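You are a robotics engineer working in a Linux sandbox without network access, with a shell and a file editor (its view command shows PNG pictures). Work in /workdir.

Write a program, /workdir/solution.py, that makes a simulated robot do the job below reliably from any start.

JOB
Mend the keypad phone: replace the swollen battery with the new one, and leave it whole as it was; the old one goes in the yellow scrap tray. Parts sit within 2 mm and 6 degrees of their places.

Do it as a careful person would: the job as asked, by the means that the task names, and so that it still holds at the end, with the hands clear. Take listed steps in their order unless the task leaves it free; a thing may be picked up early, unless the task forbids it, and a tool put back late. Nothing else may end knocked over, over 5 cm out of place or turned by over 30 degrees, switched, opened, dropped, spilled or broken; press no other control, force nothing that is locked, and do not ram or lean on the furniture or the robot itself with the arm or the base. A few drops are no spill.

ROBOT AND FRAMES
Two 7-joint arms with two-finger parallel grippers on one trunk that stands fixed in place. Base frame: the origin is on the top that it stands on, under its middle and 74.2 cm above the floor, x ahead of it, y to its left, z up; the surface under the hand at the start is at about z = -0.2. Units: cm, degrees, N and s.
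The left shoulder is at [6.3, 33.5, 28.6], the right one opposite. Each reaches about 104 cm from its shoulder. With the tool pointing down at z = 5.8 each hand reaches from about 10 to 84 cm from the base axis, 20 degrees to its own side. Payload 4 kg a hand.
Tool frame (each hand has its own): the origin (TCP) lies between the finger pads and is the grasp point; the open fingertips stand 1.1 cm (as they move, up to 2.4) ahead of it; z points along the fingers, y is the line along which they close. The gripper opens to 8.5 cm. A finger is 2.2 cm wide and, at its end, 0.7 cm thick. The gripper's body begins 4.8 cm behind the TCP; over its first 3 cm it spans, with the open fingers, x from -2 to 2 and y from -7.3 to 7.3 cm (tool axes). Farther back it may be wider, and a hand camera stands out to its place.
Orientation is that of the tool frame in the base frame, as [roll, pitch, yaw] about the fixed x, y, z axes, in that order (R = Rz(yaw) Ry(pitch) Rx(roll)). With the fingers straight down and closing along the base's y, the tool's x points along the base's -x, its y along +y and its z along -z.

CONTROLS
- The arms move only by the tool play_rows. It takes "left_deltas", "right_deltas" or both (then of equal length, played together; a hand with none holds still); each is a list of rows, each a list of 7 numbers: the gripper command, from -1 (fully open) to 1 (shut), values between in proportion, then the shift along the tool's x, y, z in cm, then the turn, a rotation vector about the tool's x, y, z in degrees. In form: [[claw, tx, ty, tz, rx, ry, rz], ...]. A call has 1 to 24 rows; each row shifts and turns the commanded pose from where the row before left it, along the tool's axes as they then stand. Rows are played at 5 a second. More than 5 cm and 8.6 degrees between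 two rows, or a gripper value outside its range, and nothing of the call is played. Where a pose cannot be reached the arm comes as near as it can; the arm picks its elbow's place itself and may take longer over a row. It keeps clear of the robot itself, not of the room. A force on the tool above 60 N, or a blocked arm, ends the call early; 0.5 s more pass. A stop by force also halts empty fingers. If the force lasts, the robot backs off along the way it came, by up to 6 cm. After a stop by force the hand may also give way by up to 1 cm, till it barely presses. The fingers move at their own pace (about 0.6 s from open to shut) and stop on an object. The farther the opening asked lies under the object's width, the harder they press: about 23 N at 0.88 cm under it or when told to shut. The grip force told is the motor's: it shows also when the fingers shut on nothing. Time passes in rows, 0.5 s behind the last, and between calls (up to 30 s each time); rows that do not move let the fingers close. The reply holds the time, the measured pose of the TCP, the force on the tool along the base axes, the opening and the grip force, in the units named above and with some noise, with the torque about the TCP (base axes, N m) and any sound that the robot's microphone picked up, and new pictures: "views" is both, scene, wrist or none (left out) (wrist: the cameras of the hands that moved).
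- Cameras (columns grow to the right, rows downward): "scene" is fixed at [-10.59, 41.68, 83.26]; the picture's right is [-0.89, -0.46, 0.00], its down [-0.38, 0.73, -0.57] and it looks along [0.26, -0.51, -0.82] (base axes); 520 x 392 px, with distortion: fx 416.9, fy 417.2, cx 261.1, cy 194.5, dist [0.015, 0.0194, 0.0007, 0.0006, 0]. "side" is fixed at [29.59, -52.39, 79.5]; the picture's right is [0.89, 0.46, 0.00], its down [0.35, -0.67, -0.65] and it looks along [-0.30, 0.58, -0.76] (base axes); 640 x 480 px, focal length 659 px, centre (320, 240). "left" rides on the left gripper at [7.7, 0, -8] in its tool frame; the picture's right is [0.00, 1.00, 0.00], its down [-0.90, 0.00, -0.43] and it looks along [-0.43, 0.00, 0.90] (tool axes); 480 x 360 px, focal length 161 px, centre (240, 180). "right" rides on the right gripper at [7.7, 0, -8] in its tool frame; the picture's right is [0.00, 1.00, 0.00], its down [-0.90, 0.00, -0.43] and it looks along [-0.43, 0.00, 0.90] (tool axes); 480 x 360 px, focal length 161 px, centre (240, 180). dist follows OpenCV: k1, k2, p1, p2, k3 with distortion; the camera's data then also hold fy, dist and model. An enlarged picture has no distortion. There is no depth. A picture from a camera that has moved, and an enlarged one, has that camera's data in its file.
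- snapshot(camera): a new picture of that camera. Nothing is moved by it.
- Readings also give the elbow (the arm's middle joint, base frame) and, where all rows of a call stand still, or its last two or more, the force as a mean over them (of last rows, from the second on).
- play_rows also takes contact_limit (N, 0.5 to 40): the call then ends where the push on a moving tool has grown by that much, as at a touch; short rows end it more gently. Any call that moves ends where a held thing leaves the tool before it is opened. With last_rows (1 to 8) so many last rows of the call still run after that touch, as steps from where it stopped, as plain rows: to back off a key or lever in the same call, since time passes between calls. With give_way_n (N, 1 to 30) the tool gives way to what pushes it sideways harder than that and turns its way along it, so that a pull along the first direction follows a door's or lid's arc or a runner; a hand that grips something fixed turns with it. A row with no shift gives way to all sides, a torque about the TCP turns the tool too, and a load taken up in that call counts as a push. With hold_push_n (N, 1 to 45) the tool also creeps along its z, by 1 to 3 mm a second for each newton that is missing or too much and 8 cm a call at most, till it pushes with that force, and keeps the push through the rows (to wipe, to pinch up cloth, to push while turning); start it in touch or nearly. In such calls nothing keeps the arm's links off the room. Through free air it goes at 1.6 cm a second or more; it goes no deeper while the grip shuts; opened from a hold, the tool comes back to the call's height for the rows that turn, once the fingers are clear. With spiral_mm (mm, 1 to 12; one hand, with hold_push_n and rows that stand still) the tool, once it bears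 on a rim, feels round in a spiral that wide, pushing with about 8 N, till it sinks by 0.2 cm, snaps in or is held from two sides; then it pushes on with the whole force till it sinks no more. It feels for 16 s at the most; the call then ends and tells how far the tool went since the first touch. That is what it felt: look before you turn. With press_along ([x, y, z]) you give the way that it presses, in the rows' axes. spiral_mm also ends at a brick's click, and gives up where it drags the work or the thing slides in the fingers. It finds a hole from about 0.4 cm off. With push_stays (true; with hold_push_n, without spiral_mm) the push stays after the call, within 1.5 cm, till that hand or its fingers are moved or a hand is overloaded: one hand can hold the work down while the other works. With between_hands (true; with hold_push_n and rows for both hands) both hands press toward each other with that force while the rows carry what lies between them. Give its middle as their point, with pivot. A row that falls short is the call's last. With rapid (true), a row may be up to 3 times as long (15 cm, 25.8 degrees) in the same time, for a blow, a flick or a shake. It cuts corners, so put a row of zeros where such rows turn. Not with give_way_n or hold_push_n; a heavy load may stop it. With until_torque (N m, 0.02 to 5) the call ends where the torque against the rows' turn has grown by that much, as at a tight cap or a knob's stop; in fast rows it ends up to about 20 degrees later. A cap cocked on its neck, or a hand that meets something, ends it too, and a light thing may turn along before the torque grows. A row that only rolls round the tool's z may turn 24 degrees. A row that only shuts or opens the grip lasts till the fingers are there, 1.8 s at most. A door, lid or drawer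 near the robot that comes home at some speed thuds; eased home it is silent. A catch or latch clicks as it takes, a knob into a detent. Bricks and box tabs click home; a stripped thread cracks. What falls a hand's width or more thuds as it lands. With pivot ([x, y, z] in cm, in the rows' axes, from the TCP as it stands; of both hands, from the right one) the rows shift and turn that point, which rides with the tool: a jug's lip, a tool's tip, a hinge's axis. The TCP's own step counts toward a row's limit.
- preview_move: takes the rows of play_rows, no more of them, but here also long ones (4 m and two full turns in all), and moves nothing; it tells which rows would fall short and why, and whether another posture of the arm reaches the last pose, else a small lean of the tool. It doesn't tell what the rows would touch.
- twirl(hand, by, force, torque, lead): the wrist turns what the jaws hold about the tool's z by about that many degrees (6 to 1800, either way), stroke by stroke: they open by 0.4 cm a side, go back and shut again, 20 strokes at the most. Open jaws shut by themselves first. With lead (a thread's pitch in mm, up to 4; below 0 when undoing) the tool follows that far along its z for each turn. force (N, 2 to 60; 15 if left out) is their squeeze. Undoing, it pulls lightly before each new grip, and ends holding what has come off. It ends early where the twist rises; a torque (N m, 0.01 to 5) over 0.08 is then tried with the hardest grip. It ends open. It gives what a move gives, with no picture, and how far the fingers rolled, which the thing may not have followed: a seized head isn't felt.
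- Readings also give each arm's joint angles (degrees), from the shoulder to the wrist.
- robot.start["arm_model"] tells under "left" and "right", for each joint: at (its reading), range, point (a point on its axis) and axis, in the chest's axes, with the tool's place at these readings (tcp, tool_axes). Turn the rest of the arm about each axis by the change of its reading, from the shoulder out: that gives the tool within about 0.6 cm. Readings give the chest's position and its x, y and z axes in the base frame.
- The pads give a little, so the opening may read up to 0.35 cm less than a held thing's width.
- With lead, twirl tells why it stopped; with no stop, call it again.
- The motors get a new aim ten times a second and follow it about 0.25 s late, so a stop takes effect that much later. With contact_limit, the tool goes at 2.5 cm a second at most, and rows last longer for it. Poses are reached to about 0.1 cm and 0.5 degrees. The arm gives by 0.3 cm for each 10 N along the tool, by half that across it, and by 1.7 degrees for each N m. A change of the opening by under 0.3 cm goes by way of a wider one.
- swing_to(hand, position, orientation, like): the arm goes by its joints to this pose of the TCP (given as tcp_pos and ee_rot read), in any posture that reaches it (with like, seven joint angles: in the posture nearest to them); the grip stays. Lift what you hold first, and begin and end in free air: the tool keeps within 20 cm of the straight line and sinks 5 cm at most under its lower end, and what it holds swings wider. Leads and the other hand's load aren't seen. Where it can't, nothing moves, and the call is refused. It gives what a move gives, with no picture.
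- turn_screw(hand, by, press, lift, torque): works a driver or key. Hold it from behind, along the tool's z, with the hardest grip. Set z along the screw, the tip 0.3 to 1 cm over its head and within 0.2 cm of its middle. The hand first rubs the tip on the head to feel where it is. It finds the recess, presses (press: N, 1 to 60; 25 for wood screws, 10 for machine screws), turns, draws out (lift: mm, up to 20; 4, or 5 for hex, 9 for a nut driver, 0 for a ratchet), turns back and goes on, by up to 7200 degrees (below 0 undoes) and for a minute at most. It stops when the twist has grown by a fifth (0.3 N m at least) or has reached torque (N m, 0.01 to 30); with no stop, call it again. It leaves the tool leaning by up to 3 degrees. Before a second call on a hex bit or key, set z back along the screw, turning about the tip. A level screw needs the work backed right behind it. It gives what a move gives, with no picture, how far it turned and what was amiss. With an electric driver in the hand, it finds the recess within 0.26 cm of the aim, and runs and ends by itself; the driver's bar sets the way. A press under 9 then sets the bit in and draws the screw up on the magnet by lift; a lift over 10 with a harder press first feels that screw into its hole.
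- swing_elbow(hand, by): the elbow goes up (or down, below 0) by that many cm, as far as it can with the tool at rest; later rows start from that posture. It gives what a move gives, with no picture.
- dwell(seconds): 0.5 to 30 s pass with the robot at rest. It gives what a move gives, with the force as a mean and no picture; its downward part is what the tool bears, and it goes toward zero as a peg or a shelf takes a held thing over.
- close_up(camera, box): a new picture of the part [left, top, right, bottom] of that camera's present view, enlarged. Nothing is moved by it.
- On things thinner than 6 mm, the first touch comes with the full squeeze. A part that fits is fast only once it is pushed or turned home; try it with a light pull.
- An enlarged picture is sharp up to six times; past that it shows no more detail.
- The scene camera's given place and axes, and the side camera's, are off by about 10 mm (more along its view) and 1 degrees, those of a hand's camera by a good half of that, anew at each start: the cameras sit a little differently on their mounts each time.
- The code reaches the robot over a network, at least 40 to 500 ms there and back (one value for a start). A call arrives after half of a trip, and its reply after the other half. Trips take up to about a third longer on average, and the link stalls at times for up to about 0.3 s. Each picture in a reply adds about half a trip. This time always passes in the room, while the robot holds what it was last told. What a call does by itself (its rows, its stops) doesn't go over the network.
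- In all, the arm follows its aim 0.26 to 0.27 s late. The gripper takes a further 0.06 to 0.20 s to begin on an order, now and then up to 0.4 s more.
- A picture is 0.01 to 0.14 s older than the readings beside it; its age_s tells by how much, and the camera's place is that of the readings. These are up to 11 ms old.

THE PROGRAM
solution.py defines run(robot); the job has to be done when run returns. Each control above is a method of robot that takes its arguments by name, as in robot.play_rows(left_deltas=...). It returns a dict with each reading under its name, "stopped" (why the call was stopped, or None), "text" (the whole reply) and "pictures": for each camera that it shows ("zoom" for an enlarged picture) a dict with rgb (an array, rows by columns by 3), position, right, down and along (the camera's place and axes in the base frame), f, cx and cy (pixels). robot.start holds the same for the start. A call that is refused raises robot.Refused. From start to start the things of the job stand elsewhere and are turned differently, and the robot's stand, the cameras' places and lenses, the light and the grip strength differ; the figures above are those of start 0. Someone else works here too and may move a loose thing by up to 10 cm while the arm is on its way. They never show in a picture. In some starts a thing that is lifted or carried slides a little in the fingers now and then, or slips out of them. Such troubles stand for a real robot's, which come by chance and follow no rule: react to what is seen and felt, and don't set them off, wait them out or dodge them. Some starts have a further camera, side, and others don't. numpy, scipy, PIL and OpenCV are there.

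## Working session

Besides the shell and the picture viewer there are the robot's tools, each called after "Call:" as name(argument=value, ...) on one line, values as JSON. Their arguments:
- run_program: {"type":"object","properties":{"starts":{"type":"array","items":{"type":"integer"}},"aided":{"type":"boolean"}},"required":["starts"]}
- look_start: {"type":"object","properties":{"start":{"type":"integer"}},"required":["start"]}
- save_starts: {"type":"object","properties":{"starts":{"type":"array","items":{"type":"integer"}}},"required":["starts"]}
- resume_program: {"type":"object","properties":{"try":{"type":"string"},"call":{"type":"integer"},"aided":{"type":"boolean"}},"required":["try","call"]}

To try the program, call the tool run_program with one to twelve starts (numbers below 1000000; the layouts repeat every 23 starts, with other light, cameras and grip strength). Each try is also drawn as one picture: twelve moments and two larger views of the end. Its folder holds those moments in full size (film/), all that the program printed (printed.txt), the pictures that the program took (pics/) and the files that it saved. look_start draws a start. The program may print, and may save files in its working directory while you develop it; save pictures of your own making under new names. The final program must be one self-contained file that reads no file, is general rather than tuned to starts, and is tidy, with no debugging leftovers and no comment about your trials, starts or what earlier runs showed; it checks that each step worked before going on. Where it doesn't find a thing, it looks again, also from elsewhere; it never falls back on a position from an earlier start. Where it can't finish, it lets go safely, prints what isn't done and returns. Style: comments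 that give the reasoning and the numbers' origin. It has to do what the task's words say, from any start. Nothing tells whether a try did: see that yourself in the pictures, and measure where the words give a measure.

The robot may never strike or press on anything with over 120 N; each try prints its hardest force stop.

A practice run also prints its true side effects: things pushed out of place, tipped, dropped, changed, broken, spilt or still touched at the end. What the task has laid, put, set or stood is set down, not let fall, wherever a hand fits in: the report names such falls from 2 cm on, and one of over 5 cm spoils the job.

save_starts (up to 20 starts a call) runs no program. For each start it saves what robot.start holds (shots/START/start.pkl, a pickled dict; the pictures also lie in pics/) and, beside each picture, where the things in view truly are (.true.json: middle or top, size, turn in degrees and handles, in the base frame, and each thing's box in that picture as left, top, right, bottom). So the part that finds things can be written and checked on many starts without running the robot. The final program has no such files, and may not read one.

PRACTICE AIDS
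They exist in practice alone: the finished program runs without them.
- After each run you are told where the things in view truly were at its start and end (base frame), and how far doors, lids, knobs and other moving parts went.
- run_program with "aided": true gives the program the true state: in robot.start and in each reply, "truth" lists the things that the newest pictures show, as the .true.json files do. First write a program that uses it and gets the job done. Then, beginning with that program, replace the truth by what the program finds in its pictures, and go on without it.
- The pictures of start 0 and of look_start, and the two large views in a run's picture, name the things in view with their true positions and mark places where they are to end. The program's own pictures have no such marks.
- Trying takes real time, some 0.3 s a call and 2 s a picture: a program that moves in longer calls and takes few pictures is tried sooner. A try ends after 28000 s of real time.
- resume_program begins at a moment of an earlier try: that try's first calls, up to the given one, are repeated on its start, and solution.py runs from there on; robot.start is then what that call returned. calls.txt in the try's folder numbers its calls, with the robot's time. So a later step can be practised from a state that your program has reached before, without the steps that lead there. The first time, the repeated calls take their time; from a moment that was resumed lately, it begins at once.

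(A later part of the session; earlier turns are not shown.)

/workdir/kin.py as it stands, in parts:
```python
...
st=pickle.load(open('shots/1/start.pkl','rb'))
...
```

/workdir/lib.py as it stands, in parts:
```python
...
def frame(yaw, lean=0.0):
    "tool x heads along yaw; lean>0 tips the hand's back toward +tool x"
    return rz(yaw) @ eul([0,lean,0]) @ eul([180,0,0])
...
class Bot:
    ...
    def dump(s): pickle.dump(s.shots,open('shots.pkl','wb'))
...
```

View /tmp/m.png

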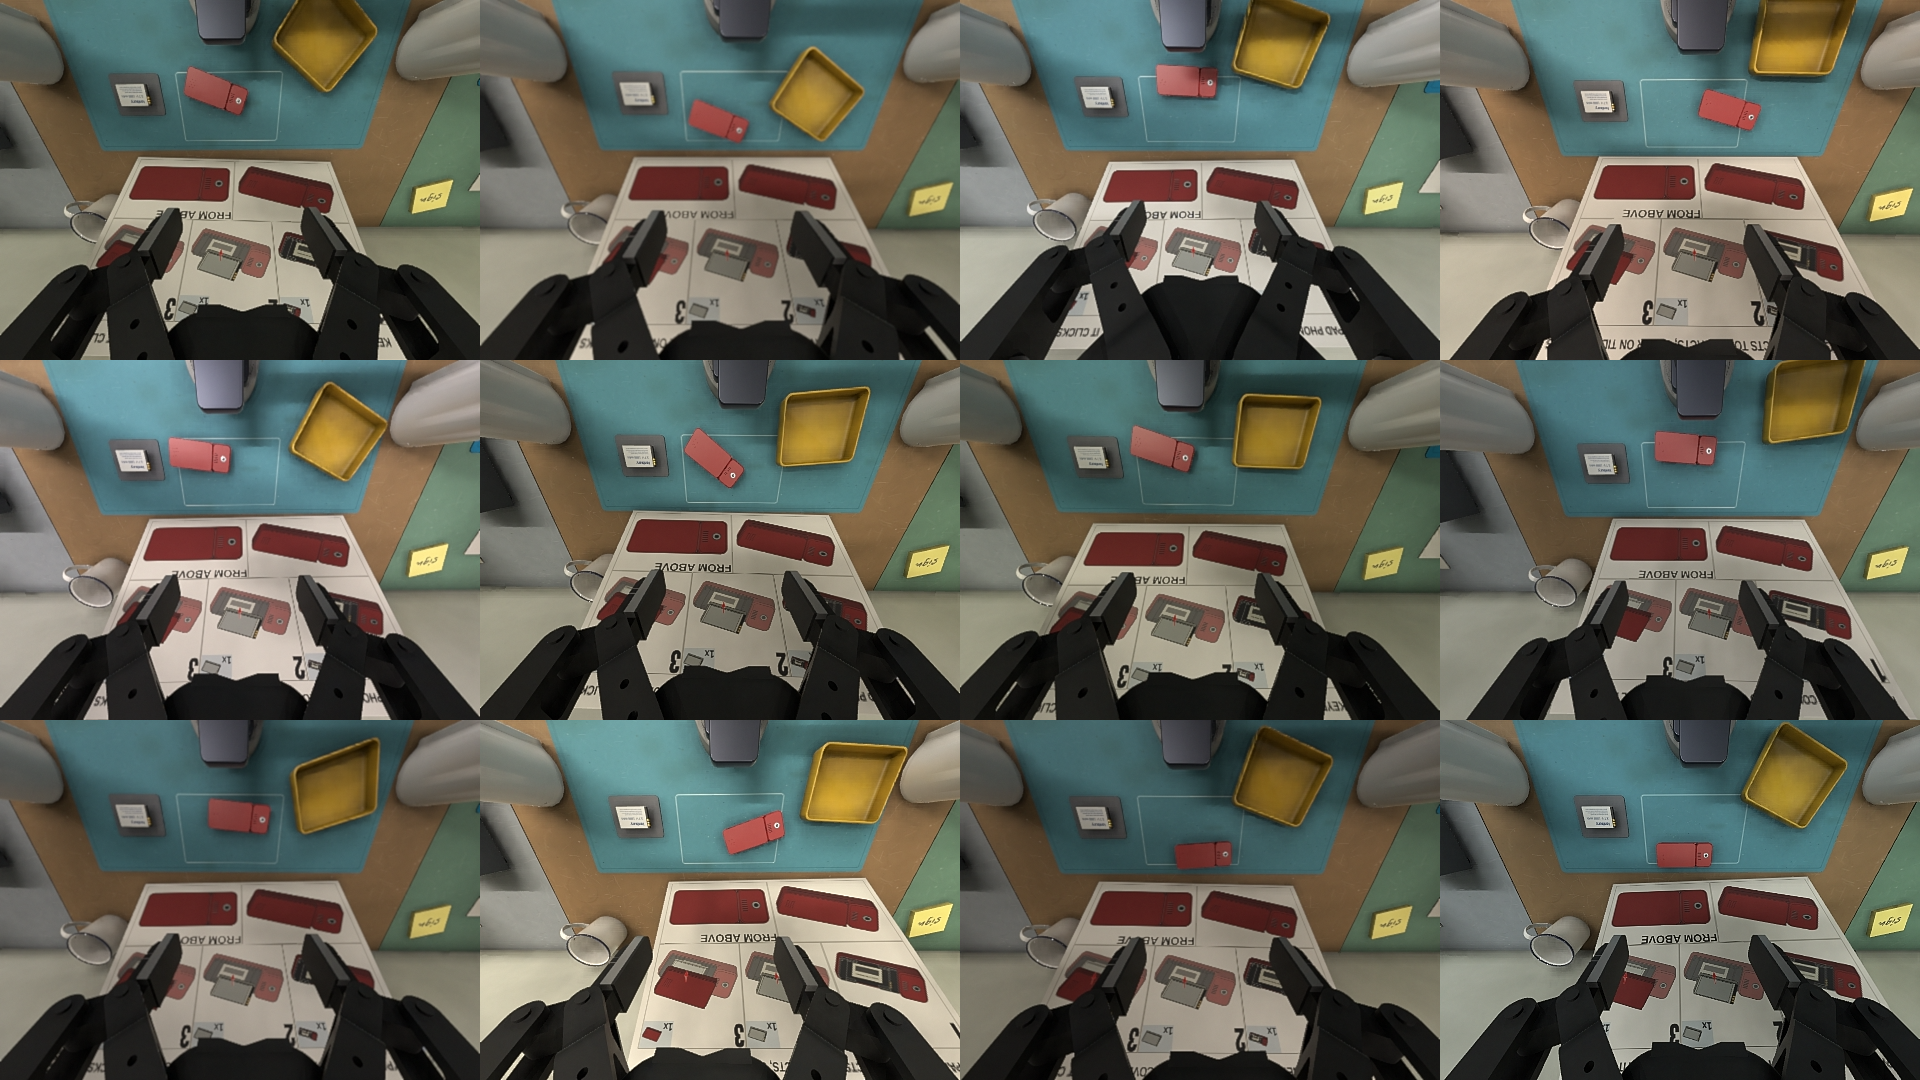

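View /tmp/m2.png

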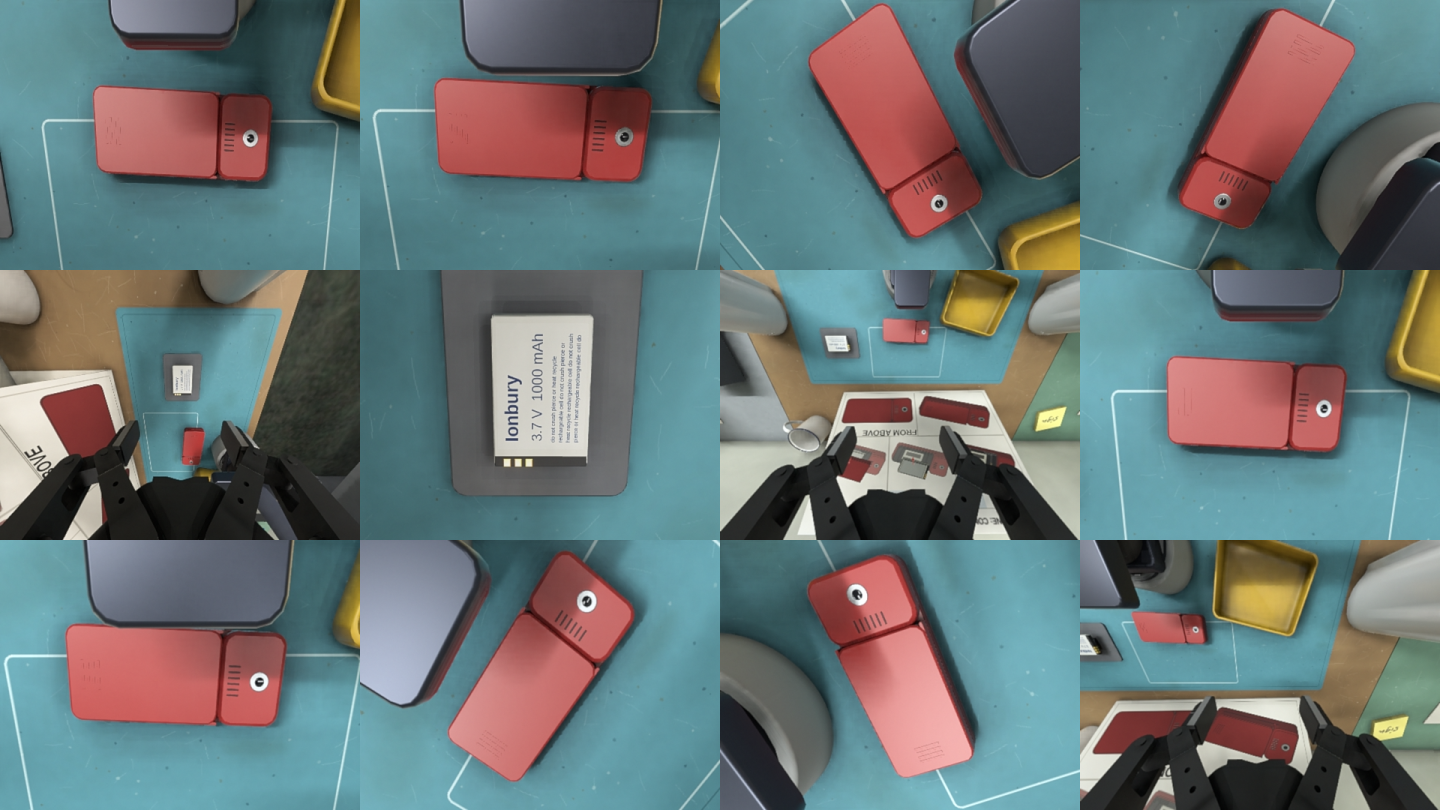

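```bash
cd /workdir; cat > /tmp/d.py <<'E'
import pickle,cv2,numpy as np,glob
np.set_printoptions(precision=2,suppress=True,linewidth=200)
def proj(c,P):
    d=np.array(P)-c['position']; z=d@c['along']; return int(c['cx']+c['f']*(d@c['right'])/z),int(c['cy']+c['f']*(d@c['down'])/z)
for d in sorted(glob.glob('runs/021_*')):
    S=pickle.load(open(d+'/shots.pkl','rb'))
    row=[]
    for k in (0,3,6,7,10):
        im=S[k]['pic']['rgb'].astype(float); r,g,b=im.transpose(2,0,1)
        m=(np.minimum(g,b)>1.18*r)&(g>40); row.append(np.median(im[m],0).astype(int))
    im=S[6]['pic']['rgb'].astype(float); gain=1/row[2]*np.array([90,150,155])
    lum=(im*gain).mean(2); sat=np.ptp(im*gain,axis=2)/(lum+1)
    n=sat<.25
    bat=np.median(im[n&(lum>150)],0)*gain; pad=np.median(im[n&(lum<140)],0)*gain
    im=S[3]['pic']['rgb'].astype(float)/row[1]*[90,150,155]; r,g,b=im.transpose(2,0,1); red=(r>1.3*g)&(b>.6*g)
    q=np.percentile(((r-g)/(r+g))[red],[2,50,98])
    im0=S[0]['pic']['rgb'].astype(float)/row[0]*[90,150,155]; r,g,b=im0.transpose(2,0,1); y=(b<.45*g)&(g>40); y[150:]=0
    print(d[-2:],*row,'bat',bat.astype(int),'pad',pad.astype(int),'red',np.median(im[red],0).astype(int),q,'yel',np.median(im0[y],0).astype(int))
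E
python3 /tmp/d.py
```

```text
23 [ 67 101 102] [64 99 99] [61 93 93] [ 84 128 129] [ 77 116 116] bat [258 279 261] pad [109 119 118] red [208 101  95] [0.27 0.34 0.49] yel [142 121  37]
25 [ 64 101 111] [ 70 109 119] [ 79 125 137] [ 73 111 113] [ 83 124 127] bat [219 230 213] pad [93 99 97] red [181  83  78] [0.27 0.37 0.48] yel [188 158  64]
28 [ 81 125 132] [ 86 133 140] [ 75 117 123] [ 99 157 167] [ 97 152 162] bat [249 264 249] pad [109 117 117] red [195  96  91] [0.19 0.33 0.46] yel [126 106  35]
29 [ 75 110 112] [ 81 118 120] [ 86 126 130] [ 88 131 134] [ 83 121 124] bat [221 238 219] pad [ 93 101  97] red [207 100  94] [0.25 0.35 0.47] yel [132 110  35]
31 [ 85 126 135] [ 77 115 124] [ 76 113 122] [ 86 130 141] [ 77 117 126] bat [251 270 251] pad [108 118 116] red [208 103  96] [0.26 0.33 0.47] yel [171 148  56]
32 [ 77 117 119] [ 74 112 115] [ 78 118 120] [ 76 115 115] [ 84 126 126] bat [251 270 255] pad [108 119 117] red [204 101  94] [0.27 0.33 0.47] yel [182 156  59]
35 [59 93 92] [53 83 82] [63 97 97] [ 68 107 112] [ 72 113 118] bat [241 259 239] pad [ 99 108 105] red [224 103  98] [0.25 0.36 0.51] yel [195 162  60]
37 [52 83 86] [ 62 100 104] [ 67 107 112] [ 72 111 116] [ 76 118 124] bat [244 260 243] pad [106 114 113] red [193  91  84] [0.21 0.34 0.49] yel [129 110  36]
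40 [58 87 90] [ 73 109 113] [ 65  98 102] [66 96 97] [ 70 102 104] bat [258 277 258] pad [110 120 118] red [203  99  93] [0.27 0.34 0.45] yel [180 153  56]
43 [ 77 117 120] [ 83 125 128] [ 74 113 116] [ 90 136 136] [ 98 145 146] bat [263 280 261] pad [115 123 121] red [186  90  84] [0.26 0.36 0.46] yel [165 141  51]
44 [57 86 87] [60 91 93] [ 65  98 100] [ 71 102 102] [ 82 116 117] bat [254 272 257] pad [110 120 119] red [159  67  61] [0.25 0.38 0.49] yel [157 132  46]
45 [57 91 95] [ 64 104 108] [58 93 97] [ 71 115 120] [ 73 117 124] bat [254 270 255] pad [108 117 116] red [158  66  61] [0.25 0.39 0.45] yel [161 136  48]
```

```bash
cd /workdir; cat > src/a_head.py <<'E'
"""Mend the keypad phone: cover off, swollen battery to the tray, new one in, cover on.

The cover only comes off while the body is held down, and the two hands fit side by side
only in a small region ahead of the trunk. So the phone is slid there first and put back
at the end. Everything is measured with the hand cameras, which are first calibrated on
the phone. Units are cm, degrees and N; poses are 4x4 matrices in the base frame.
"""
import itertools
from dataclasses import dataclass

import cv2
import numpy as np
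from scipy.optimize import least_squares
from scipy.spatial.transform import Rotation

UP = np.array([0.0, 0.0, 1.0])


class GiveUp(Exception):
    """The job cannot be taken further."""


class Setback(Exception):
    """One attempt at a step failed; the step may be tried again after a new look."""


# ---------------------------------------------------------------- geometry

def pose_of(x=0.0, y=0.0, z=0.0, roll=0.0, pitch=0.0, yaw=0.0):
    pose = np.eye(4)
    pose[:3, :3] = Rotation.from_euler('xyz', [roll, pitch, yaw], degrees=True).as_matrix()
    pose[:3, 3] = x, y, z
    return pose


def apply(pose, points):
    return np.asarray(points, float) @ pose[:3, :3].T + pose[:3, 3]


def heading(pose):
    return np.degrees(np.arctan2(pose[1, 0], pose[0, 0]))


def tilt(pose):
    return np.degrees(np.arccos(np.clip(pose[2, 2], -1, 1)))


def wrap(angle):
    return (angle + 180) % 360 - 180


def apart(a, b):
    """Level distance and turn between two poses."""
    return np.linalg.norm(a[:2, 3] - b[:2, 3]), abs(wrap(heading(a) - heading(b)))


def ramp(value, zero, one):
    return np.clip((value - zero) / (one - zero), 0, 1)


def box_corners(low, high):
    return np.array(list(itertools.product(*zip(low, high))), float)


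def box_distance(points, low, high):
    """Signed distance of points from a box with edges along the axes."""
    out = np.maximum(np.asarray(low) - points, points - np.asarray(high))
    return np.linalg.norm(np.maximum(out, 0), axis=-1) + np.minimum(out.max(axis=-1), 0)


def rounded_block(x_range, width, radii, rings):
    """Corners of a convex block: a rectangle whose -x and +x ends are rounded by the two
    radii, repeated at each (height, inset) ring."""
    points = []
    for (z, inset), (end, side) in itertools.product(rings, itertools.product((0, 1), (-1, 1))):
        way, radius = 2 * end - 1, max(radii[end], inset)
        for angle in np.radians([0, 22.5, 45, 67.5, 90]):
            points.append([x_range[end] - way * (radius - (radius - inset) * np.cos(angle)),
                           side * (width / 2 - radius + (radius - inset) * np.sin(angle)), z])
    return np.array(points)


# ---------------------------------------------------------------- the hand's shape

def finger_reach(gap):
    """How far the fingertips stand ahead of the TCP; they swing forward as they close."""
    return float(np.interp(gap, [0, 2, 3.4, 4.6, 5.6, 7, 8.5], [2.4, 2.4, 2.33, 2.17, 1.97, 1.6, 1.1]))


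def hand_boxes(gap):
    """Boxes round the hand in the tool frame: the gripper first, then what is mounted on it."""
    pad, tip = gap / 2, finger_reach(gap)
    finger = [((-1.1, pad, tip - 1), (1.1, pad + 0.7, tip)),
              ((-1.1, pad, tip - 4), (1.1, pad + 1.3, tip - 0.6)),
              ((-1.5, pad, tip - 6.2), (1.5, pad + 3.5, tip - 4.2)),
              ((-1.3, 2, -8.6), (1.3, 6.3 + 0.09 * gap, tip - 6.2))]
    mirrored = [((low[0], -high[1], low[2]), (high[0], -low[1], high[2])) for low, high in finger]
    gripper = finger + mirrored + [((-2, -4.3, -10.7), (2, 4.3, -4.8))]
    mounted = [((-5.7, -1.8, -12.5), (-3.2, 1.8, -8.6)),
               ((3.5, -1.4, -13), (10, 1.4, -8)),
               ((3, -4.6, -17.2), (7.9, 4.6, -14.5)),
               ((-3.5, -3.5, -25), (3.5, 3.5, -10.7))]
    return gripper, mounted


E
cat > src/b_vision.py <<'E'
# ---------------------------------------------------------------- seeing

class View:
    """One picture of a hand camera, sorted into the colours that tell the things apart."""

    def __init__(self, picture, tool, gap, mount):
        self.given = np.eye(4)
        self.given[:3] = np.column_stack([picture[key] for key in ('right', 'down', 'along', 'position')])
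        self.focal, self.centre = picture['f'], np.array([picture['cx'], picture['cy']], float)
        self.tool, self.gap = tool, gap
        self.colours = self.sort_colours(cv2.GaussianBlur(picture['rgb'].astype(np.float32), (0, 0), 0.7))
        self.set_mount(mount)

    @staticmethod
    def sort_colours(rgb):
        """Maps from 0 to 1. The teal mat, (0.65, 1, 1.05) in white light, is the reference
        that takes out brightness and colour cast."""
        teal = (rgb[..., 1:].min(axis=2) > 1.2 * rgb[..., 0]) & (rgb[..., 1] > 25)
        mat = np.median(rgb[teal], axis=0) if teal.mean() > 0.005 else np.float32([72, 111, 116])
        r, g, b = np.moveaxis(rgb / mat * np.float32([0.65, 1, 1.05]), 2, 0) + 0.02
        warm, blue, light = (r - g) / (r + g), b / g, (r + g + b) / 3
        neutral = ramp(abs(warm), 0.12, 0.06) * ramp(blue, 0.65, 0.8)
        yellow = ramp(blue, 0.7, 0.5) * ramp(warm, -0.02, 0.04)
        return dict(solid=ramp(warm, -0.19, 0.05),
                    red=ramp(warm, -0.1, 0.25) * ramp(blue, 0.55, 0.75),
                    yellow=yellow,
                    white=neutral * ramp(light, 0.7, 1.3),
                    grey=np.maximum(neutral * ramp(light, 0.4, 0.75), 0))

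    def set_mount(self, mount):
        """mount is the camera's true pose in its given one. Also marks what the gripper hides."""
        self.camera = self.given @ mount
        self.open = np.ones(self.colours['red'].shape, np.float32)
        for low, high in hand_boxes(self.gap)[0]:
            corners = apply(self.tool, box_corners(np.subtract(low, 0.15), np.add(high, 0.15)))
            cv2.fillConvexPoly(self.open, cv2.convexHull(self.project(corners).astype(np.int32)), 0.0)

    def project(self, points, camera=None):
        camera = self.camera if camera is None else camera
        local = (points - camera[:3, 3]) @ camera[:3, :3]
        return self.centre + self.focal * local[..., :2] / np.maximum(local[..., 2:], 0.5)

    @staticmethod
    def sample(image, pixels):
        """Pixel coordinates count from the picture's corner, OpenCV's from the first pixel's middle."""
        return cv2.remap(image, (pixels - 0.5).astype(np.float32), None, cv2.INTER_LINEAR)

    def share(self, colour, pose, spots):
        """Mean of a colour over spots of a thing; nan where they cannot be seen."""
        pixels = self.project(apply(pose, spots))[None]
        seen = self.sample(self.open, pixels) > 0.99
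        return float(self.sample(self.colours[colour], pixels)[seen].mean()) if seen.mean() > 0.3 else np.nan

    def outline(self, kind, pose):
        """Points on the thing, 0.2 cm apart, that form its outline here, and the outline's normals."""
        flat = [self.project(apply(pose, block)).astype(np.float32) for block in kind.blocks]
        hulls = [cv2.convexHull(pixels, returnPoints=False)[:, 0] for pixels in flat]
        points, normals = [], []
        for block, pixels, hull in zip(kind.blocks, flat, hulls):
            others = [p[h] for p, h in zip(flat, hulls) if p is not pixels]
            for a, b in zip(hull, np.roll(hull, -1)):
                du, dv = pixels[b] - pixels[a]
                count = round(np.linalg.norm(block[b] - block[a]) / 0.2)
                for part in (np.arange(count) + 0.5) / max(count, 1):
                    pixel = tuple(map(float, pixels[a] + part * (pixels[b] - pixels[a])))
                    if all(cv2.pointPolygonTest(other, pixel, True) < -0.5 for other in others):
                        points.append(block[a] + part * (block[b] - block[a]))
                        normals.append(np.array([dv, -du]) / np.hypot(du, dv))
        return np.array(points), np.array(normals)

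    def edge_marks(self, kind, pose, reach):
        """For each outline point the place, within reach (cm), where the thing's colour ends."""
        points, normals = self.outline(kind, pose)
        scale = self.focal / np.linalg.norm(pose[:3, 3] - self.camera[:3, 3])
        span = max(reach * scale, 2.5)
        steps = np.arange(-span - 2, span + 2.1, 0.5)
        lines = self.project(apply(pose, points))[:, None] + steps[:, None] * normals[:, None]
        colour, seen = self.sample(self.colours[kind.colour], lines), self.sample(self.open, lines) > 0.99
        fall = (colour[:, :-8] - colour[:, 8:]) * seen[:, :-8] * seen[:, 8:]
        best = np.argmax(fall * (1 - 0.3 * (steps[4:-4] / span) ** 2), axis=1)
        rows = np.arange(len(points))
        # The edge is the centre of the fall over the four pixels round the steepest place.
        drops = np.maximum(-np.diff(colour[rows[:, None], best[:, None] + np.arange(9)]), 0) + 1e-9
        shift = steps[best] + drops @ (0.25 + 0.5 * np.arange(8)) / drops.sum(axis=1)
        good = fall[rows, best] > 0.3
        pixels = self.project(apply(pose, points)) + shift[:, None] * normals
        return Marks(points[good], pixels[good], normals[good] / scale, int(seen[:, len(steps) // 2].sum()))

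    def search(self, kind, height, area, count=3):
        """Best places for the thing's top, a rectangle of its colour with none round it, in a
        map of the area (x0, y0, x1, y1) at that height."""
        cell, (length, width) = 0.2, kind.size[:2]
        xs, ys = np.arange(area[0] - 7, area[2] + 7, cell), np.arange(area[1] - 7, area[3] + 7, cell)
        pixels = self.project(np.dstack([*np.meshgrid(xs, ys), np.full((len(ys), len(xs)), height)]))
        seen = self.sample(self.open, pixels)
        colour = self.sample(self.colours[kind.colour], pixels) * seen
        half = int((np.hypot(length, width) / 2 + 1.2) / cell)
        u, v = np.meshgrid(*[cell * np.arange(-half, half + 1)] * 2)
        scores, turns = [], np.arange(0, 180, 6)
        for c, s in zip(np.cos(np.radians(turns)), np.sin(np.radians(turns))):
            beyond = np.maximum(abs(c * u + s * v) - length / 2, abs(c * v - s * u) - width / 2)
            means = []
            for part in (beyond < 0, (beyond > 0.2) & (beyond < 1)):
                kernel = (part / part.sum()).astype(np.float32)
                means.append(cv2.filter2D(colour, -1, kernel) / np.maximum(cv2.filter2D(seen, -1, kernel), 0.6))
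            scores.append(means[0] - means[1])
        x, y = np.meshgrid(xs, ys)
        turn = turns[np.argmax(scores, axis=0)]
        score = np.max(scores, axis=0) * ((x >= area[0]) & (x <= area[2]) & (y >= area[1]) & (y <= area[3]))
        found = []
        while len(found) < count and score.max() > 0.3:
            at = np.unravel_index(score.argmax(), score.shape)
            found.append(pose_of(x[at], y[at], height - kind.size[2], yaw=turn[at]))
            score[np.hypot(x - x[at], y - y[at]) < 2] = 0
        return found


@dataclass
class Marks:
    """Edges found in one view; the normals are scaled so that misses come out in cm."""
    points: np.ndarray
    pixels: np.ndarray
    normals: np.ndarray
    looked_for: int

    def misses(self, view, pose, camera=None):
        return ((view.project(apply(pose, self.points), camera) - self.pixels) * self.normals).sum(axis=1)


def solve(misses, spread, scatter):
    """Least squares in which misses far over scatter (cm) count little and the unknowns are
    expected within their spread. Misses along an edge go together, hence the weight of a third."""
    def terms(x):
        miss = misses(x * spread) / scatter
        return np.r_[np.sign(miss) * np.sqrt(np.log1p(miss ** 2)) / 3, x]
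    return least_squares(terms, np.zeros(len(spread)), method='lm', max_nfev=200).x * spread


def fit(kind, guess, views, spread, reach=0.8):
    """Draws the thing's outline onto the edges in the views. spread tells how far it may be off
    the guess, in its own axes. Returns the pose and the share of the outline that matches."""
    pose = guess
    for reach in (reach, reach / 2, 0.2, 0.12):
        marks = [view.edge_marks(kind, pose, reach) for view in views]
        if sum(len(m.points) for m in marks) < 15:
            return guess, 0.0

        def misses(change):
            return np.concatenate([m.misses(v, guess @ pose_of(*change)) for m, v in zip(marks, views)])
        change = solve(misses, np.array(spread, float), reach / 3)
        pose = guess @ pose_of(*change)
    return pose, (abs(misses(change)) < 0.1).sum() / max(sum(m.looked_for for m in marks), 40)


def calibrate(kind, views, poses):
    """The camera's mounting error, from views of one thing that lies flat on the mat; poses
    are the fits to the single views. Returns it, the thing's pose and the worst view's misfit."""
    # The cameras sit some 0.5 cm and 0.5 degrees off; the thing's place is left free.
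    spread = np.array([0.7] * 3 + [0.7] * 3 + [5, 5, 10])
    for _ in range(2):
        marks = [view.edge_marks(kind, pose, 0.15) for view, pose in zip(views, poses)]

        def unpack(x):
            return pose_of(*x[:6]), poses[0] @ pose_of(x[6], x[7], yaw=x[8])

        def misses(x):
            mount, pose = unpack(x)
            return [m.misses(view, pose, view.given @ mount) for m, view in zip(marks, views)]
        x = least_squares(lambda x: np.r_[np.concatenate(misses(x)), 0.1 * x / spread], np.zeros(9),
                          loss='soft_l1', f_scale=0.05).x
        (mount, pose), misfit = unpack(x), max(np.percentile(abs(m), 75) if len(m) else 1 for m in misses(x))
        poses = [pose] * len(views)
        for view in views:
            view.set_mount(mount)
    return mount, pose, misfit


E
cat > /tmp/e.py <<'E'
import pickle,glob,time,sys
exec(open('/workdir/src/a_head.py').read()); exec(open('/workdir/src/b_vision.py').read())
np.set_printoptions(precision=3,suppress=True,linewidth=200)
@dataclass
class Kind:
    size:tuple; blocks:list; colour:str
PH=Kind((10.8,4.6,1.7),[rounded_block((-5.4,5.4),4.6,(.8,.8),[(0,.2),(.2,0),(1.5,0),(1.7,.2)])],'red')
FLAT=(2,2,1e-3,1e-3,1e-3,10)
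def mk(s,mount=np.eye(4)):
    h=s['cam']; st=s['state']; return View(s['pic'],pose_of(*st[h+'_tcp_pos'],*st[h+'_ee_rot']),st[h+'_finger_gap'],mount)
if __name__=='__main__':
  store=[]
  for d in sorted(glob.glob('runs/021_*')):
    S=pickle.load(open(d+'/shots.pkl','rb')); T=[t for t in S[0]['truth'] if 'phone' in t['name']][0]
    for ks in((0,1,2,3,4),(7,8,9,10,11)):
        t0=time.time(); v=mk(S[ks[0]]); c=v.search(PH,1.7,(-2,-27,22,27)); t1=time.time()
        g=c[0]
        if abs(wrap(heading(g)-T['yaw']))>90: g=g@pose_of(yaw=180)
        views=[mk(S[k]) for k in ks[1:]]; poses=[];qs=[]
        for v in views:
            c=v.search(PH,1.7,(g[0,3]-3,g[1,3]-3,g[0,3]+3,g[1,3]+3),1)[0]
            if apart(c,g)[1]>90: c=c@pose_of(yaw=180)
            p,q=fit(PH,c,[v],(2,2,1,1e-3,1e-3,10)); poses.append(p); qs.append(q)
        poses2=poses
        import copy
        # first pose flat on the mat
        m,p,mis=calibrate(PH,views,[poses[0]]+poses[1:]) 
        print(d[-2:],len(c),np.array(qs),m[:3,3],Rotation.from_matrix(m[:3,:3]).as_rotvec(degrees=True),'err',p[:3,3]-[*T['centre'][:2],0],round(wrap(heading(p)-T['yaw']),2),round(mis,3),round(t1-t0,1),round(time.time()-t1,1))
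E
python3 /tmp/e.py
```

```text
23 4 [0.994 0.97  1.    0.988] [-0.213  0.593  0.037] [-0.002  0.232 -0.309] err [ 0.161 -0.026  0.49 ] 0.72 0.048 1.2 2.1
23 4 [0.987 0.97  0.988 0.982] [ 0.503 -0.161 -0.297] [-0.085 -0.491  0.226] err [ 0.028 -0.036 -0.219] -0.13 0.044 1.2 2.0
25 4 [0.97  0.97  0.98  0.987] [0.75  0.231 0.034] [-0.005 -0.301  0.297] err [ 0.143 -0.136 -0.301] -0.39 0.037 1.1 1.5
25 4 [0.988 0.982 0.988 0.985] [-0.621  0.534  0.154] [-0.294  0.203 -0.542] err [ 0.008 -0.173  0.867] 0.01 0.032 0.8 1.5
28 4 [0.982 0.987 1.    0.988] [-0.194  0.429  0.083] [ 0.326  0.461 -0.49 ] err [-0.037  0.082 -0.829] 0.83 0.046 0.9 1.4
28 4 [0.988 0.958 0.987 0.988] [ 0.296 -0.069 -0.133] [-0.261 -0.163  0.364] err [ 0.072  0.046 -0.372] 0.28 0.04 0.8 1.6
29 4 [0.994 0.97  0.993 0.956] [0.361 0.632 0.071] [ 0.049  0.422 -0.111] err [-0.114 -0.077  0.864] 0.29 0.051 1.1 1.6
29 4 [0.873 0.964 0.982 0.987] [-0.254 -0.351 -0.406] [ 0.139 -0.047 -0.065] err [0.022 0.046 1.011] 0.42 0.047 0.9 1.6
31 4 [0.988 0.964 0.987 0.988] [ 0.204 -0.019 -0.27 ] [ 0.306 -0.207  0.152] err [ 0.151 -0.132  0.442] -0.2 0.065 1.1 2.1
31 4 [0.994 0.958 0.987 0.982] [-0.019 -0.102 -0.273] [ 0.67  -0.511  0.291] err [ 0.031 -0.131  0.512] -0.36 0.053 1.3 2.1
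32 4 [0.976 0.97  1.    0.952] [ 0.128  0.08  -0.118] [-0.127 -0.241  0.109] err [-0.123  0.041  0.029] -0.16 0.04 1.3 2.1
32 4 [1.    0.982 0.976 0.987] [-0.345  0.221 -0.04 ] [-0.034  0.142 -0.721] err [0.056 0.055 0.266] 0.31 0.031 1.3 2.1
35 4 [0.994 0.964 1.    0.982] [ 0.294  0.181 -0.192] [ 0.353  0.157 -0.215] err [ 0.086 -0.064  0.559] -0.59 0.059 1.3 2.2
35 4 [0.987 0.97  0.987 0.97 ] [ 0.251 -0.131 -0.319] [-0.226 -0.492  0.135] err [-0.045 -0.079  0.621] -0.38 0.054 1.3 2.1
37 4 [0.97  0.976 0.993 0.982] [-0.015  0.394 -0.032] [ 0.126  0.962 -0.263] err [0.198 0.068 1.043] 0.61 0.038 1.1 1.5
37 4 [0.987 0.765 0.994 0.988] [-0.06  -0.689 -0.537] [ 0.093 -0.732  0.209] err [ 0.147 -0.05   0.124] -0.06 0.046 1.1 2.0
40 4 [1.    0.97  0.987 0.988] [-0.117  0.256 -0.2  ] [ 0.    -0.013 -0.472] err [-0.036  0.109  0.857] 0.65 0.058 1.1 1.9
40 4 [1.    0.958 0.988 0.988] [ 0.315 -0.309 -0.469] [ 0.678 -1.269 -0.096] err [0.12  0.019 0.943] -0.14 0.05 1.1 2.0
43 4 [0.994 0.976 0.982 0.987] [-0.435 -0.103 -0.278] [ 0.431  0.09  -0.569] err [0.184 0.023 0.466] 0.6 0.049 1.4 2.5
43 4 [0.988 0.976 1.    0.988] [ 0.592  0.114 -0.055] [-0.098 -0.548  0.294] err [ 0.184 -0.086  0.85 ] -0.13 0.032 1.2 1.6
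44 4 [0.94  0.964 0.987 0.974] [-0.592  0.152  0.005] [0.28  0.173 0.269] err [0.058 0.003 0.857] -0.14 0.035 1.0 2.1
44 4 [0.988 0.982 0.98  0.986] [0.365 0.352 0.245] [-0.366  0.831 -0.695] err [ 0.041 -0.111  1.198] 0.1 0.03 1.4 2.1
45 4 [0.964 0.97  0.97  0.994] [ 0.186  0.041 -0.176] [ 0.86  -0.034  0.689] err [-0.102 -0.15   0.31 ] 0.43 0.037 1.3 1.9
45 4 [0.946 0.988 0.988 0.987] [-0.561  0.106  0.054] [-0.073 -0.036 -0.036] err [-0.119 -0.037  0.575] 0.25 0.036 1.1 1.9
```

```bash
cd /workdir; python3 - <<'E'
import re
s=open('src/b_vision.py').read()
s=s.replace("return pose_of(*x[:6]), poses[0] @ pose_of(x[6], x[7], yaw=x[8])","return pose_of(*x[:6]), pose_of(*(poses[0][:2, 3] + x[6:8]), yaw=heading(poses[0]) + x[8])")
open('src/b_vision.py','w').write(s)
E
cat > /tmp/f.py <<'E'
exec(open('/tmp/e.py').read().split("if __name__")[0])
out=[];tops=[]
for d in sorted(glob.glob('runs/021_*')):
    S=pickle.load(open(d+'/shots.pkl','rb')); T=[t for t in S[0]['truth'] if 'phone' in t['name']][0]
    g=pose_of(*T['centre'][:2],yaw=T['yaw'])
    for ks in((1,2,3,4),(8,9,10,11)):
        views=[mk(S[k]) for k in ks]
        poses=[fit(PH,g,[v],(2,2,1,1e-3,1e-3,10),1.5)[0] for v in views]
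        m,p,mis=calibrate(PH,views,poses)
        print(d[-2:],m[:3,3],Rotation.from_matrix(m[:3,:3]).as_rotvec(degrees=True),'err',p[:3,3]-[*T['centre'][:2],0],round(wrap(heading(p)-T['yaw']),2),round(mis,3))
        out.append((d,ks,m,p))
        if d[-2:] in('28','32'):
            v=views[2]; xs,ys=np.meshgrid(np.arange(-6,6,.02),np.arange(-3,3,.02))
            px=v.project(apply(p,np.dstack([xs,ys,0*xs+1.7]))); im=View.sample(S[ks[2]]['pic']['rgb'],px)
            for x in range(-5,6): cv2.line(im,(int((x+6)*50),0),(int((x+6)*50),12),(255,255,0))
            for y in range(-2,3): cv2.line(im,(0,int((y+3)*50)),(12,int((y+3)*50)),(255,255,0))
            tops.append(im)
pickle.dump(out,open('/tmp/cal021.pkl','wb'))
cv2.imwrite('/tmp/m.png',np.vstack([np.hstack(tops[:2]),np.hstack(tops[2:])])[...,::-1])
E
python3 /tmp/f.py
```

```text
23 [-0.218  0.39   0.481] [ 0.021  0.258 -0.346] err [ 0.159 -0.028  0.   ] 0.76 0.048
23 [ 0.5   -0.069 -0.495] [-0.092 -0.479  0.209] err [ 0.029 -0.037  0.   ] -0.1 0.044
25 [ 0.746  0.366 -0.236] [ 0.008 -0.283  0.265] err [ 0.144 -0.136  0.   ] -0.35 0.037
25 [-0.627  0.154  0.933] [-0.31   0.21  -0.513] err [ 0.007 -0.173  0.   ] -0.01 0.031
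28 [-0.174  0.779 -0.67 ] [ 0.308  0.392 -0.432] err [-0.036  0.085  0.   ] 0.75 0.045
28 [ 0.281  0.085 -0.472] [-0.277 -0.11   0.303] err [0.073 0.04  0.   ] 0.35 0.041
29 [0.354 0.251 0.85 ] [ 0.029  0.455 -0.148] err [-0.114 -0.078  0.   ] 0.33 0.051
29 [-0.262 -0.777  0.507] [ 0.155 -0.033 -0.067] err [0.024 0.043 0.   ] 0.43 0.047
31 [ 0.196 -0.2    0.131] [ 0.333 -0.174  0.112] err [ 0.152 -0.135  0.   ] -0.15 0.065
31 [-0.002 -0.337  0.189] [ 0.641 -0.555  0.31 ] err [ 0.032 -0.13   0.   ] -0.4 0.052
32 [ 0.128  0.068 -0.092] [-0.126 -0.24   0.108] err [-0.123  0.041  0.   ] -0.16 0.04
32 [-0.355  0.109  0.202] [-0.026  0.174 -0.741] err [0.056 0.055 0.   ] 0.34 0.032
35 [ 0.285 -0.05   0.315] [ 0.373  0.188 -0.245] err [ 0.087 -0.065  0.   ] -0.55 0.059
35 [ 0.281 -0.408  0.243] [-0.248 -0.585  0.206] err [-0.046 -0.075  0.   ] -0.49 0.053
37 [-0.055 -0.041  0.914] [ 0.165  1.09  -0.362] err [0.2  0.06 0.  ] 0.75 0.037
37 [-0.062 -0.743 -0.426] [ 0.092 -0.73   0.211] err [ 0.147 -0.05   0.   ] -0.06 0.046
40 [-0.133 -0.099  0.578] [ 0.035  0.049 -0.541] err [-0.04   0.105  0.   ] 0.74 0.058
40 [ 0.34  -0.69   0.388] [ 0.739 -1.367  0.034] err [0.118 0.024 0.   ] -0.3 0.05
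43 [-0.439 -0.304  0.141] [ 0.43   0.102 -0.582] err [0.184 0.021 0.   ] 0.62 0.049
43 [ 0.59  -0.236  0.715] [-0.062 -0.551  0.303] err [ 0.182 -0.089  0.   ] -0.14 0.033
44 [-0.576 -0.225  0.775] [0.269 0.1   0.41 ] err [0.055 0.    0.   ] -0.29 0.034
44 [ 0.364 -0.176  1.321] [-0.398  0.847 -0.767] err [ 0.038 -0.113  0.   ] 0.17 0.029
45 [ 0.187 -0.098  0.101] [ 0.846 -0.044  0.721] err [-0.103 -0.15   0.   ] 0.39 0.037
45 [-0.57  -0.141  0.573] [-0.072 -0.013 -0.049] err [-0.12  -0.037  0.   ] 0.27 0.035
```

View /tmp/m.png

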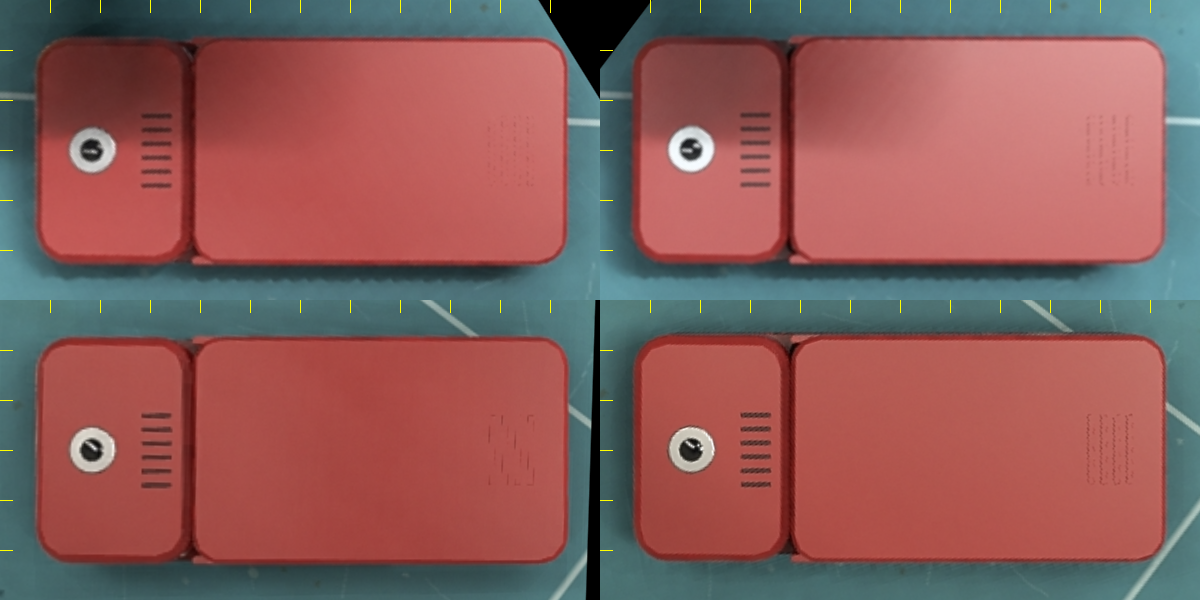

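```bash
cd /workdir; cat > /tmp/g.py <<'E'
exec(open('/tmp/e.py').read().split("if __name__")[0])
from scipy.sparse import lil_matrix
cal=pickle.load(open('/tmp/cal021.pkl','rb')); data=[]
for d,ks,m,p in cal:
    S=pickle.load(open(d+'/shots.pkl','rb')); T=[t for t in S[0]['truth'] if 'phone' in t['name']][0]
    views=[mk(S[k],m) for k in ks]; marks=[v.edge_marks(PH,p,.25) for v in views]
    for v in views: v.colours=None; v.open=None
    data.append((views,marks,np.r_[m[:3,3],Rotation.from_matrix(m[:3,:3]).as_euler('xyz',degrees=True),p[:2,3],heading(p)],T))
def shape(t):
    L,W,r,bt,bb,H,bias=t
    return rounded_block((-L/2,L/2),W,(r,r),[(0,bb),(bb,0),(H-bt,0),(H,bt)])
def one(x,V,views,marks,bias):
    mount=pose_of(*x[:6]); P=apply(pose_of(x[6],x[7],yaw=x[8]),V); out=[]
    for v,m in zip(views,marks):
        px=v.project(P,v.given@mount); out.append((px@m.normals.T).max(0)-(m.pixels*m.normals).sum(1)+bias*np.linalg.norm(m.normals,axis=1))
    return np.concatenate(out)
t0=np.array([10.8,4.6,.8,.2,.2,1.7,0]); X0=np.concatenate([t0]+[d[2] for d in data])
def res(X):
    V=shape(X[:7]); out=[]
    for i,(views,marks,_,T) in enumerate(data):
        x=X[7+9*i:16+9*i]; out.append(np.r_[one(x,V,views,marks,X[6]),.02*x[:6]/.6])
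    return out
r=res(X0); n=[len(a) for a in r]; sp=lil_matrix((sum(n),len(X0))); k=0
for i,a in enumerate(n): sp[k:k+a,:7]=1; sp[k:k+a,7+9*i:16+9*i]=1; k+=a
X=X0.copy()
from scipy.optimize._numdiff import approx_derivative
for it in range(12):
    f=lambda X:np.concatenate(res(X)); r=f(X); J=approx_derivative(f,X,sparsity=sp,abs_step=1e-4,method='2-point').toarray()
    w=1/(1+(r/.03)**2); H=J.T@(J*w[:,None])+1e-4*np.eye(len(X)); H[5,5]+=1e3; X-=np.linalg.solve(H,J.T@(w*r))
print('shape',X[:7],'median miss',np.median(abs(r)))
E=[]
for i,(views,marks,_,T) in enumerate(data):
    x=X[7+9*i:16+9*i]; E.append(np.r_[x[:6],x[6:8]-T['centre'][:2],wrap(x[8]-T['yaw']),np.percentile(abs(res(X)[i]),75)])
E=np.array(E); print(E[:8]); print(E.mean(0),E.std(0)); print('L-R',(E[0::2]-E[1::2])[:,6:9].std(0),(E[0::2]-E[1::2])[:,6:9].mean(0))
E
python3 /tmp/g.py
```

```text
shape [10.665  4.474  0.612 -0.049  0.405  1.7    0.98 ] median miss 0.01099364331559154
[[-0.294  0.538  0.155  0.038  0.454 -0.407  0.15  -0.038  0.77   0.022]
 [ 0.491  0.039 -0.806 -0.142 -0.449  0.133  0.02  -0.042 -0.098  0.026]
 [ 0.724  0.463 -0.589 -0.12  -0.26   0.431  0.14  -0.134 -0.566  0.02 ]
 [-0.754  0.351  0.627 -0.241  1.113 -2.346  0.006 -0.169  2.106  0.018]
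 [-0.229  0.881 -1.04   0.225  0.495 -0.462 -0.052  0.062  0.697  0.026]
 [ 0.164  0.154 -0.828 -0.407  0.238  0.038  0.047  0.024  0.671  0.021]
 [ 0.378  0.398  0.537  0.031  0.407 -0.167 -0.115 -0.076  0.451  0.021]
 [-0.266 -0.714  0.168 -0.009  0.003 -0.183  0.006  0.047  0.619  0.022]]
[ 0.004  0.016 -0.045  0.065  0.04  -0.16   0.037 -0.039  0.223  0.02 ] [0.379 0.365 0.509 0.342 0.548 0.622 0.098 0.079 0.607 0.003]
L-R [0.112 0.076 1.013] [ 0.003  0.016 -0.001]
```

```bash
cd /workdir; sed -i 's/H\[5,5\]+=1e3;/H[5,5]+=1e3; H[6,6]+=1e6; H[3,3]+=1e6;/; s/t0=np.array(\[10.8,4.6,.8,.2,.2,1.7,0\])/t0=np.array([10.8,4.6,.8,.08,.2,1.7,0])/; s/\.02\*x\[:6\]\/\.6/.06*x[:6]\/.5/; s/w=1\/(1+(r\/.03)\*\*2);/w=1\/(1+(r\/.05)**2);/' /tmp/g.py; python3 /tmp/g.py | tail -12
cat > /tmp/h.py <<'E'
exec(open('/tmp/e.py').read().split("if __name__")[0])
CAM=np.eye(4); CAM[:3]=np.column_stack([[0,1,0],[-.902,0,-.431],[-.431,0,.902],[7.7,0,-8]])
def tool(x,y,z,yaw): return pose_of(x,y,z,180,0,yaw)
pts=np.array([[5,2,1.7],[5,-2,1.7],[-5,2,1.7],[-5,-2,1.7]])
def obs(x,views,ph):
    P=apply(pose_of(ph[0]+x[6],ph[1]+x[7],yaw=ph[2]+x[8]),pts); o=[]
    for v in views:
        C=tool(*v)@CAM@pose_of(*x[:6]); l=(P-C[:3,3])@C[:3,:3]; o.append((l[:,:2]/l[:,2:]).ravel()*np.linalg.norm(l.mean(0)))
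    return np.concatenate(o)
def test(name,f):
    out=[]
    for ph in((10,0,-93),(17,-4,-114),(14,6,-100)):
        views=f(*ph[:2]); J=np.array([(obs(np.eye(9)[i]*1e-3,views,ph)-obs(np.zeros(9),views,ph))/1e-3 for i in range(9)]).T
        C=np.linalg.inv(J.T@J/.04**2+np.diag([4]*6+[0]*3)); out.append(np.sqrt(np.diag(C))[[0,1,2,3,4,5,8]])
    print(name,np.max(out,0))
test('old',lambda x,y:[(21,2,26,180)]+[(np.clip(x-4*np.cos(np.radians(a)),15,21),y-4*np.sin(np.radians(a)),z,a) for a,z in((180,14),(235,18),(290,14))])
test('new3',lambda x,y:[(17,2,26,180),(19,y-8,14,180),(19,y+8,14,235),(19,y,14,290)])
test('new3b',lambda x,y:[(17,2,26,180),(19,y+8,13,180),(19,y-8,13,200),(18,y+3,13,300)])
test('new4',lambda x,y:[(17,2,26,180),(20,y-9,13,180),(20,y+9,13,180),(18,y+12,13,280),(18,y-2,13,300)])
E
python3 /tmp/h.py
```

```text
shape [10.861  4.649  0.697  0.08   0.612  1.701  0.   ] median miss 0.012312042355801776
[[-0.248  0.411  0.136 -0.205  0.289 -0.249  0.15  -0.037  0.593  0.023]
 [ 0.489 -0.046 -0.801 -0.256 -0.41   0.123  0.016 -0.033  0.026  0.029]
 [ 0.711  0.428 -0.572 -0.133 -0.218  0.409  0.143 -0.138 -0.494  0.026]
 [-0.748  0.306  0.637 -0.271  1.025 -2.15   0.009 -0.171  1.82   0.017]
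 [-0.265  0.846 -1.021  0.159  0.606 -0.501 -0.05   0.07   0.993  0.027]
 [ 0.155  0.078 -0.824 -0.536  0.272 -0.012  0.042  0.018  0.816  0.025]
 [ 0.405  0.314  0.534 -0.085  0.32  -0.16  -0.122 -0.084  0.33   0.024]
 [-0.144 -0.673  0.182  0.18  -0.367  0.09   0.014  0.057  0.249  0.024]]
[ 0.034 -0.063 -0.042 -0.054 -0.046 -0.096  0.033 -0.033  0.142  0.022] [0.396 0.365 0.507 0.343 0.51  0.584 0.096 0.078 0.631 0.004]
L-R [0.108 0.084 0.822] [ 0.001  0.023 -0.245]
old [0.115 0.075 0.227 0.199 0.334 0.327 0.373]
new3 [0.047 0.054 0.107 0.123 0.102 0.101 0.143]
new3b [0.045 0.043 0.157 0.106 0.111 0.085 0.14 ]
new4 [0.035 0.036 0.053 0.091 0.086 0.062 0.108]
```

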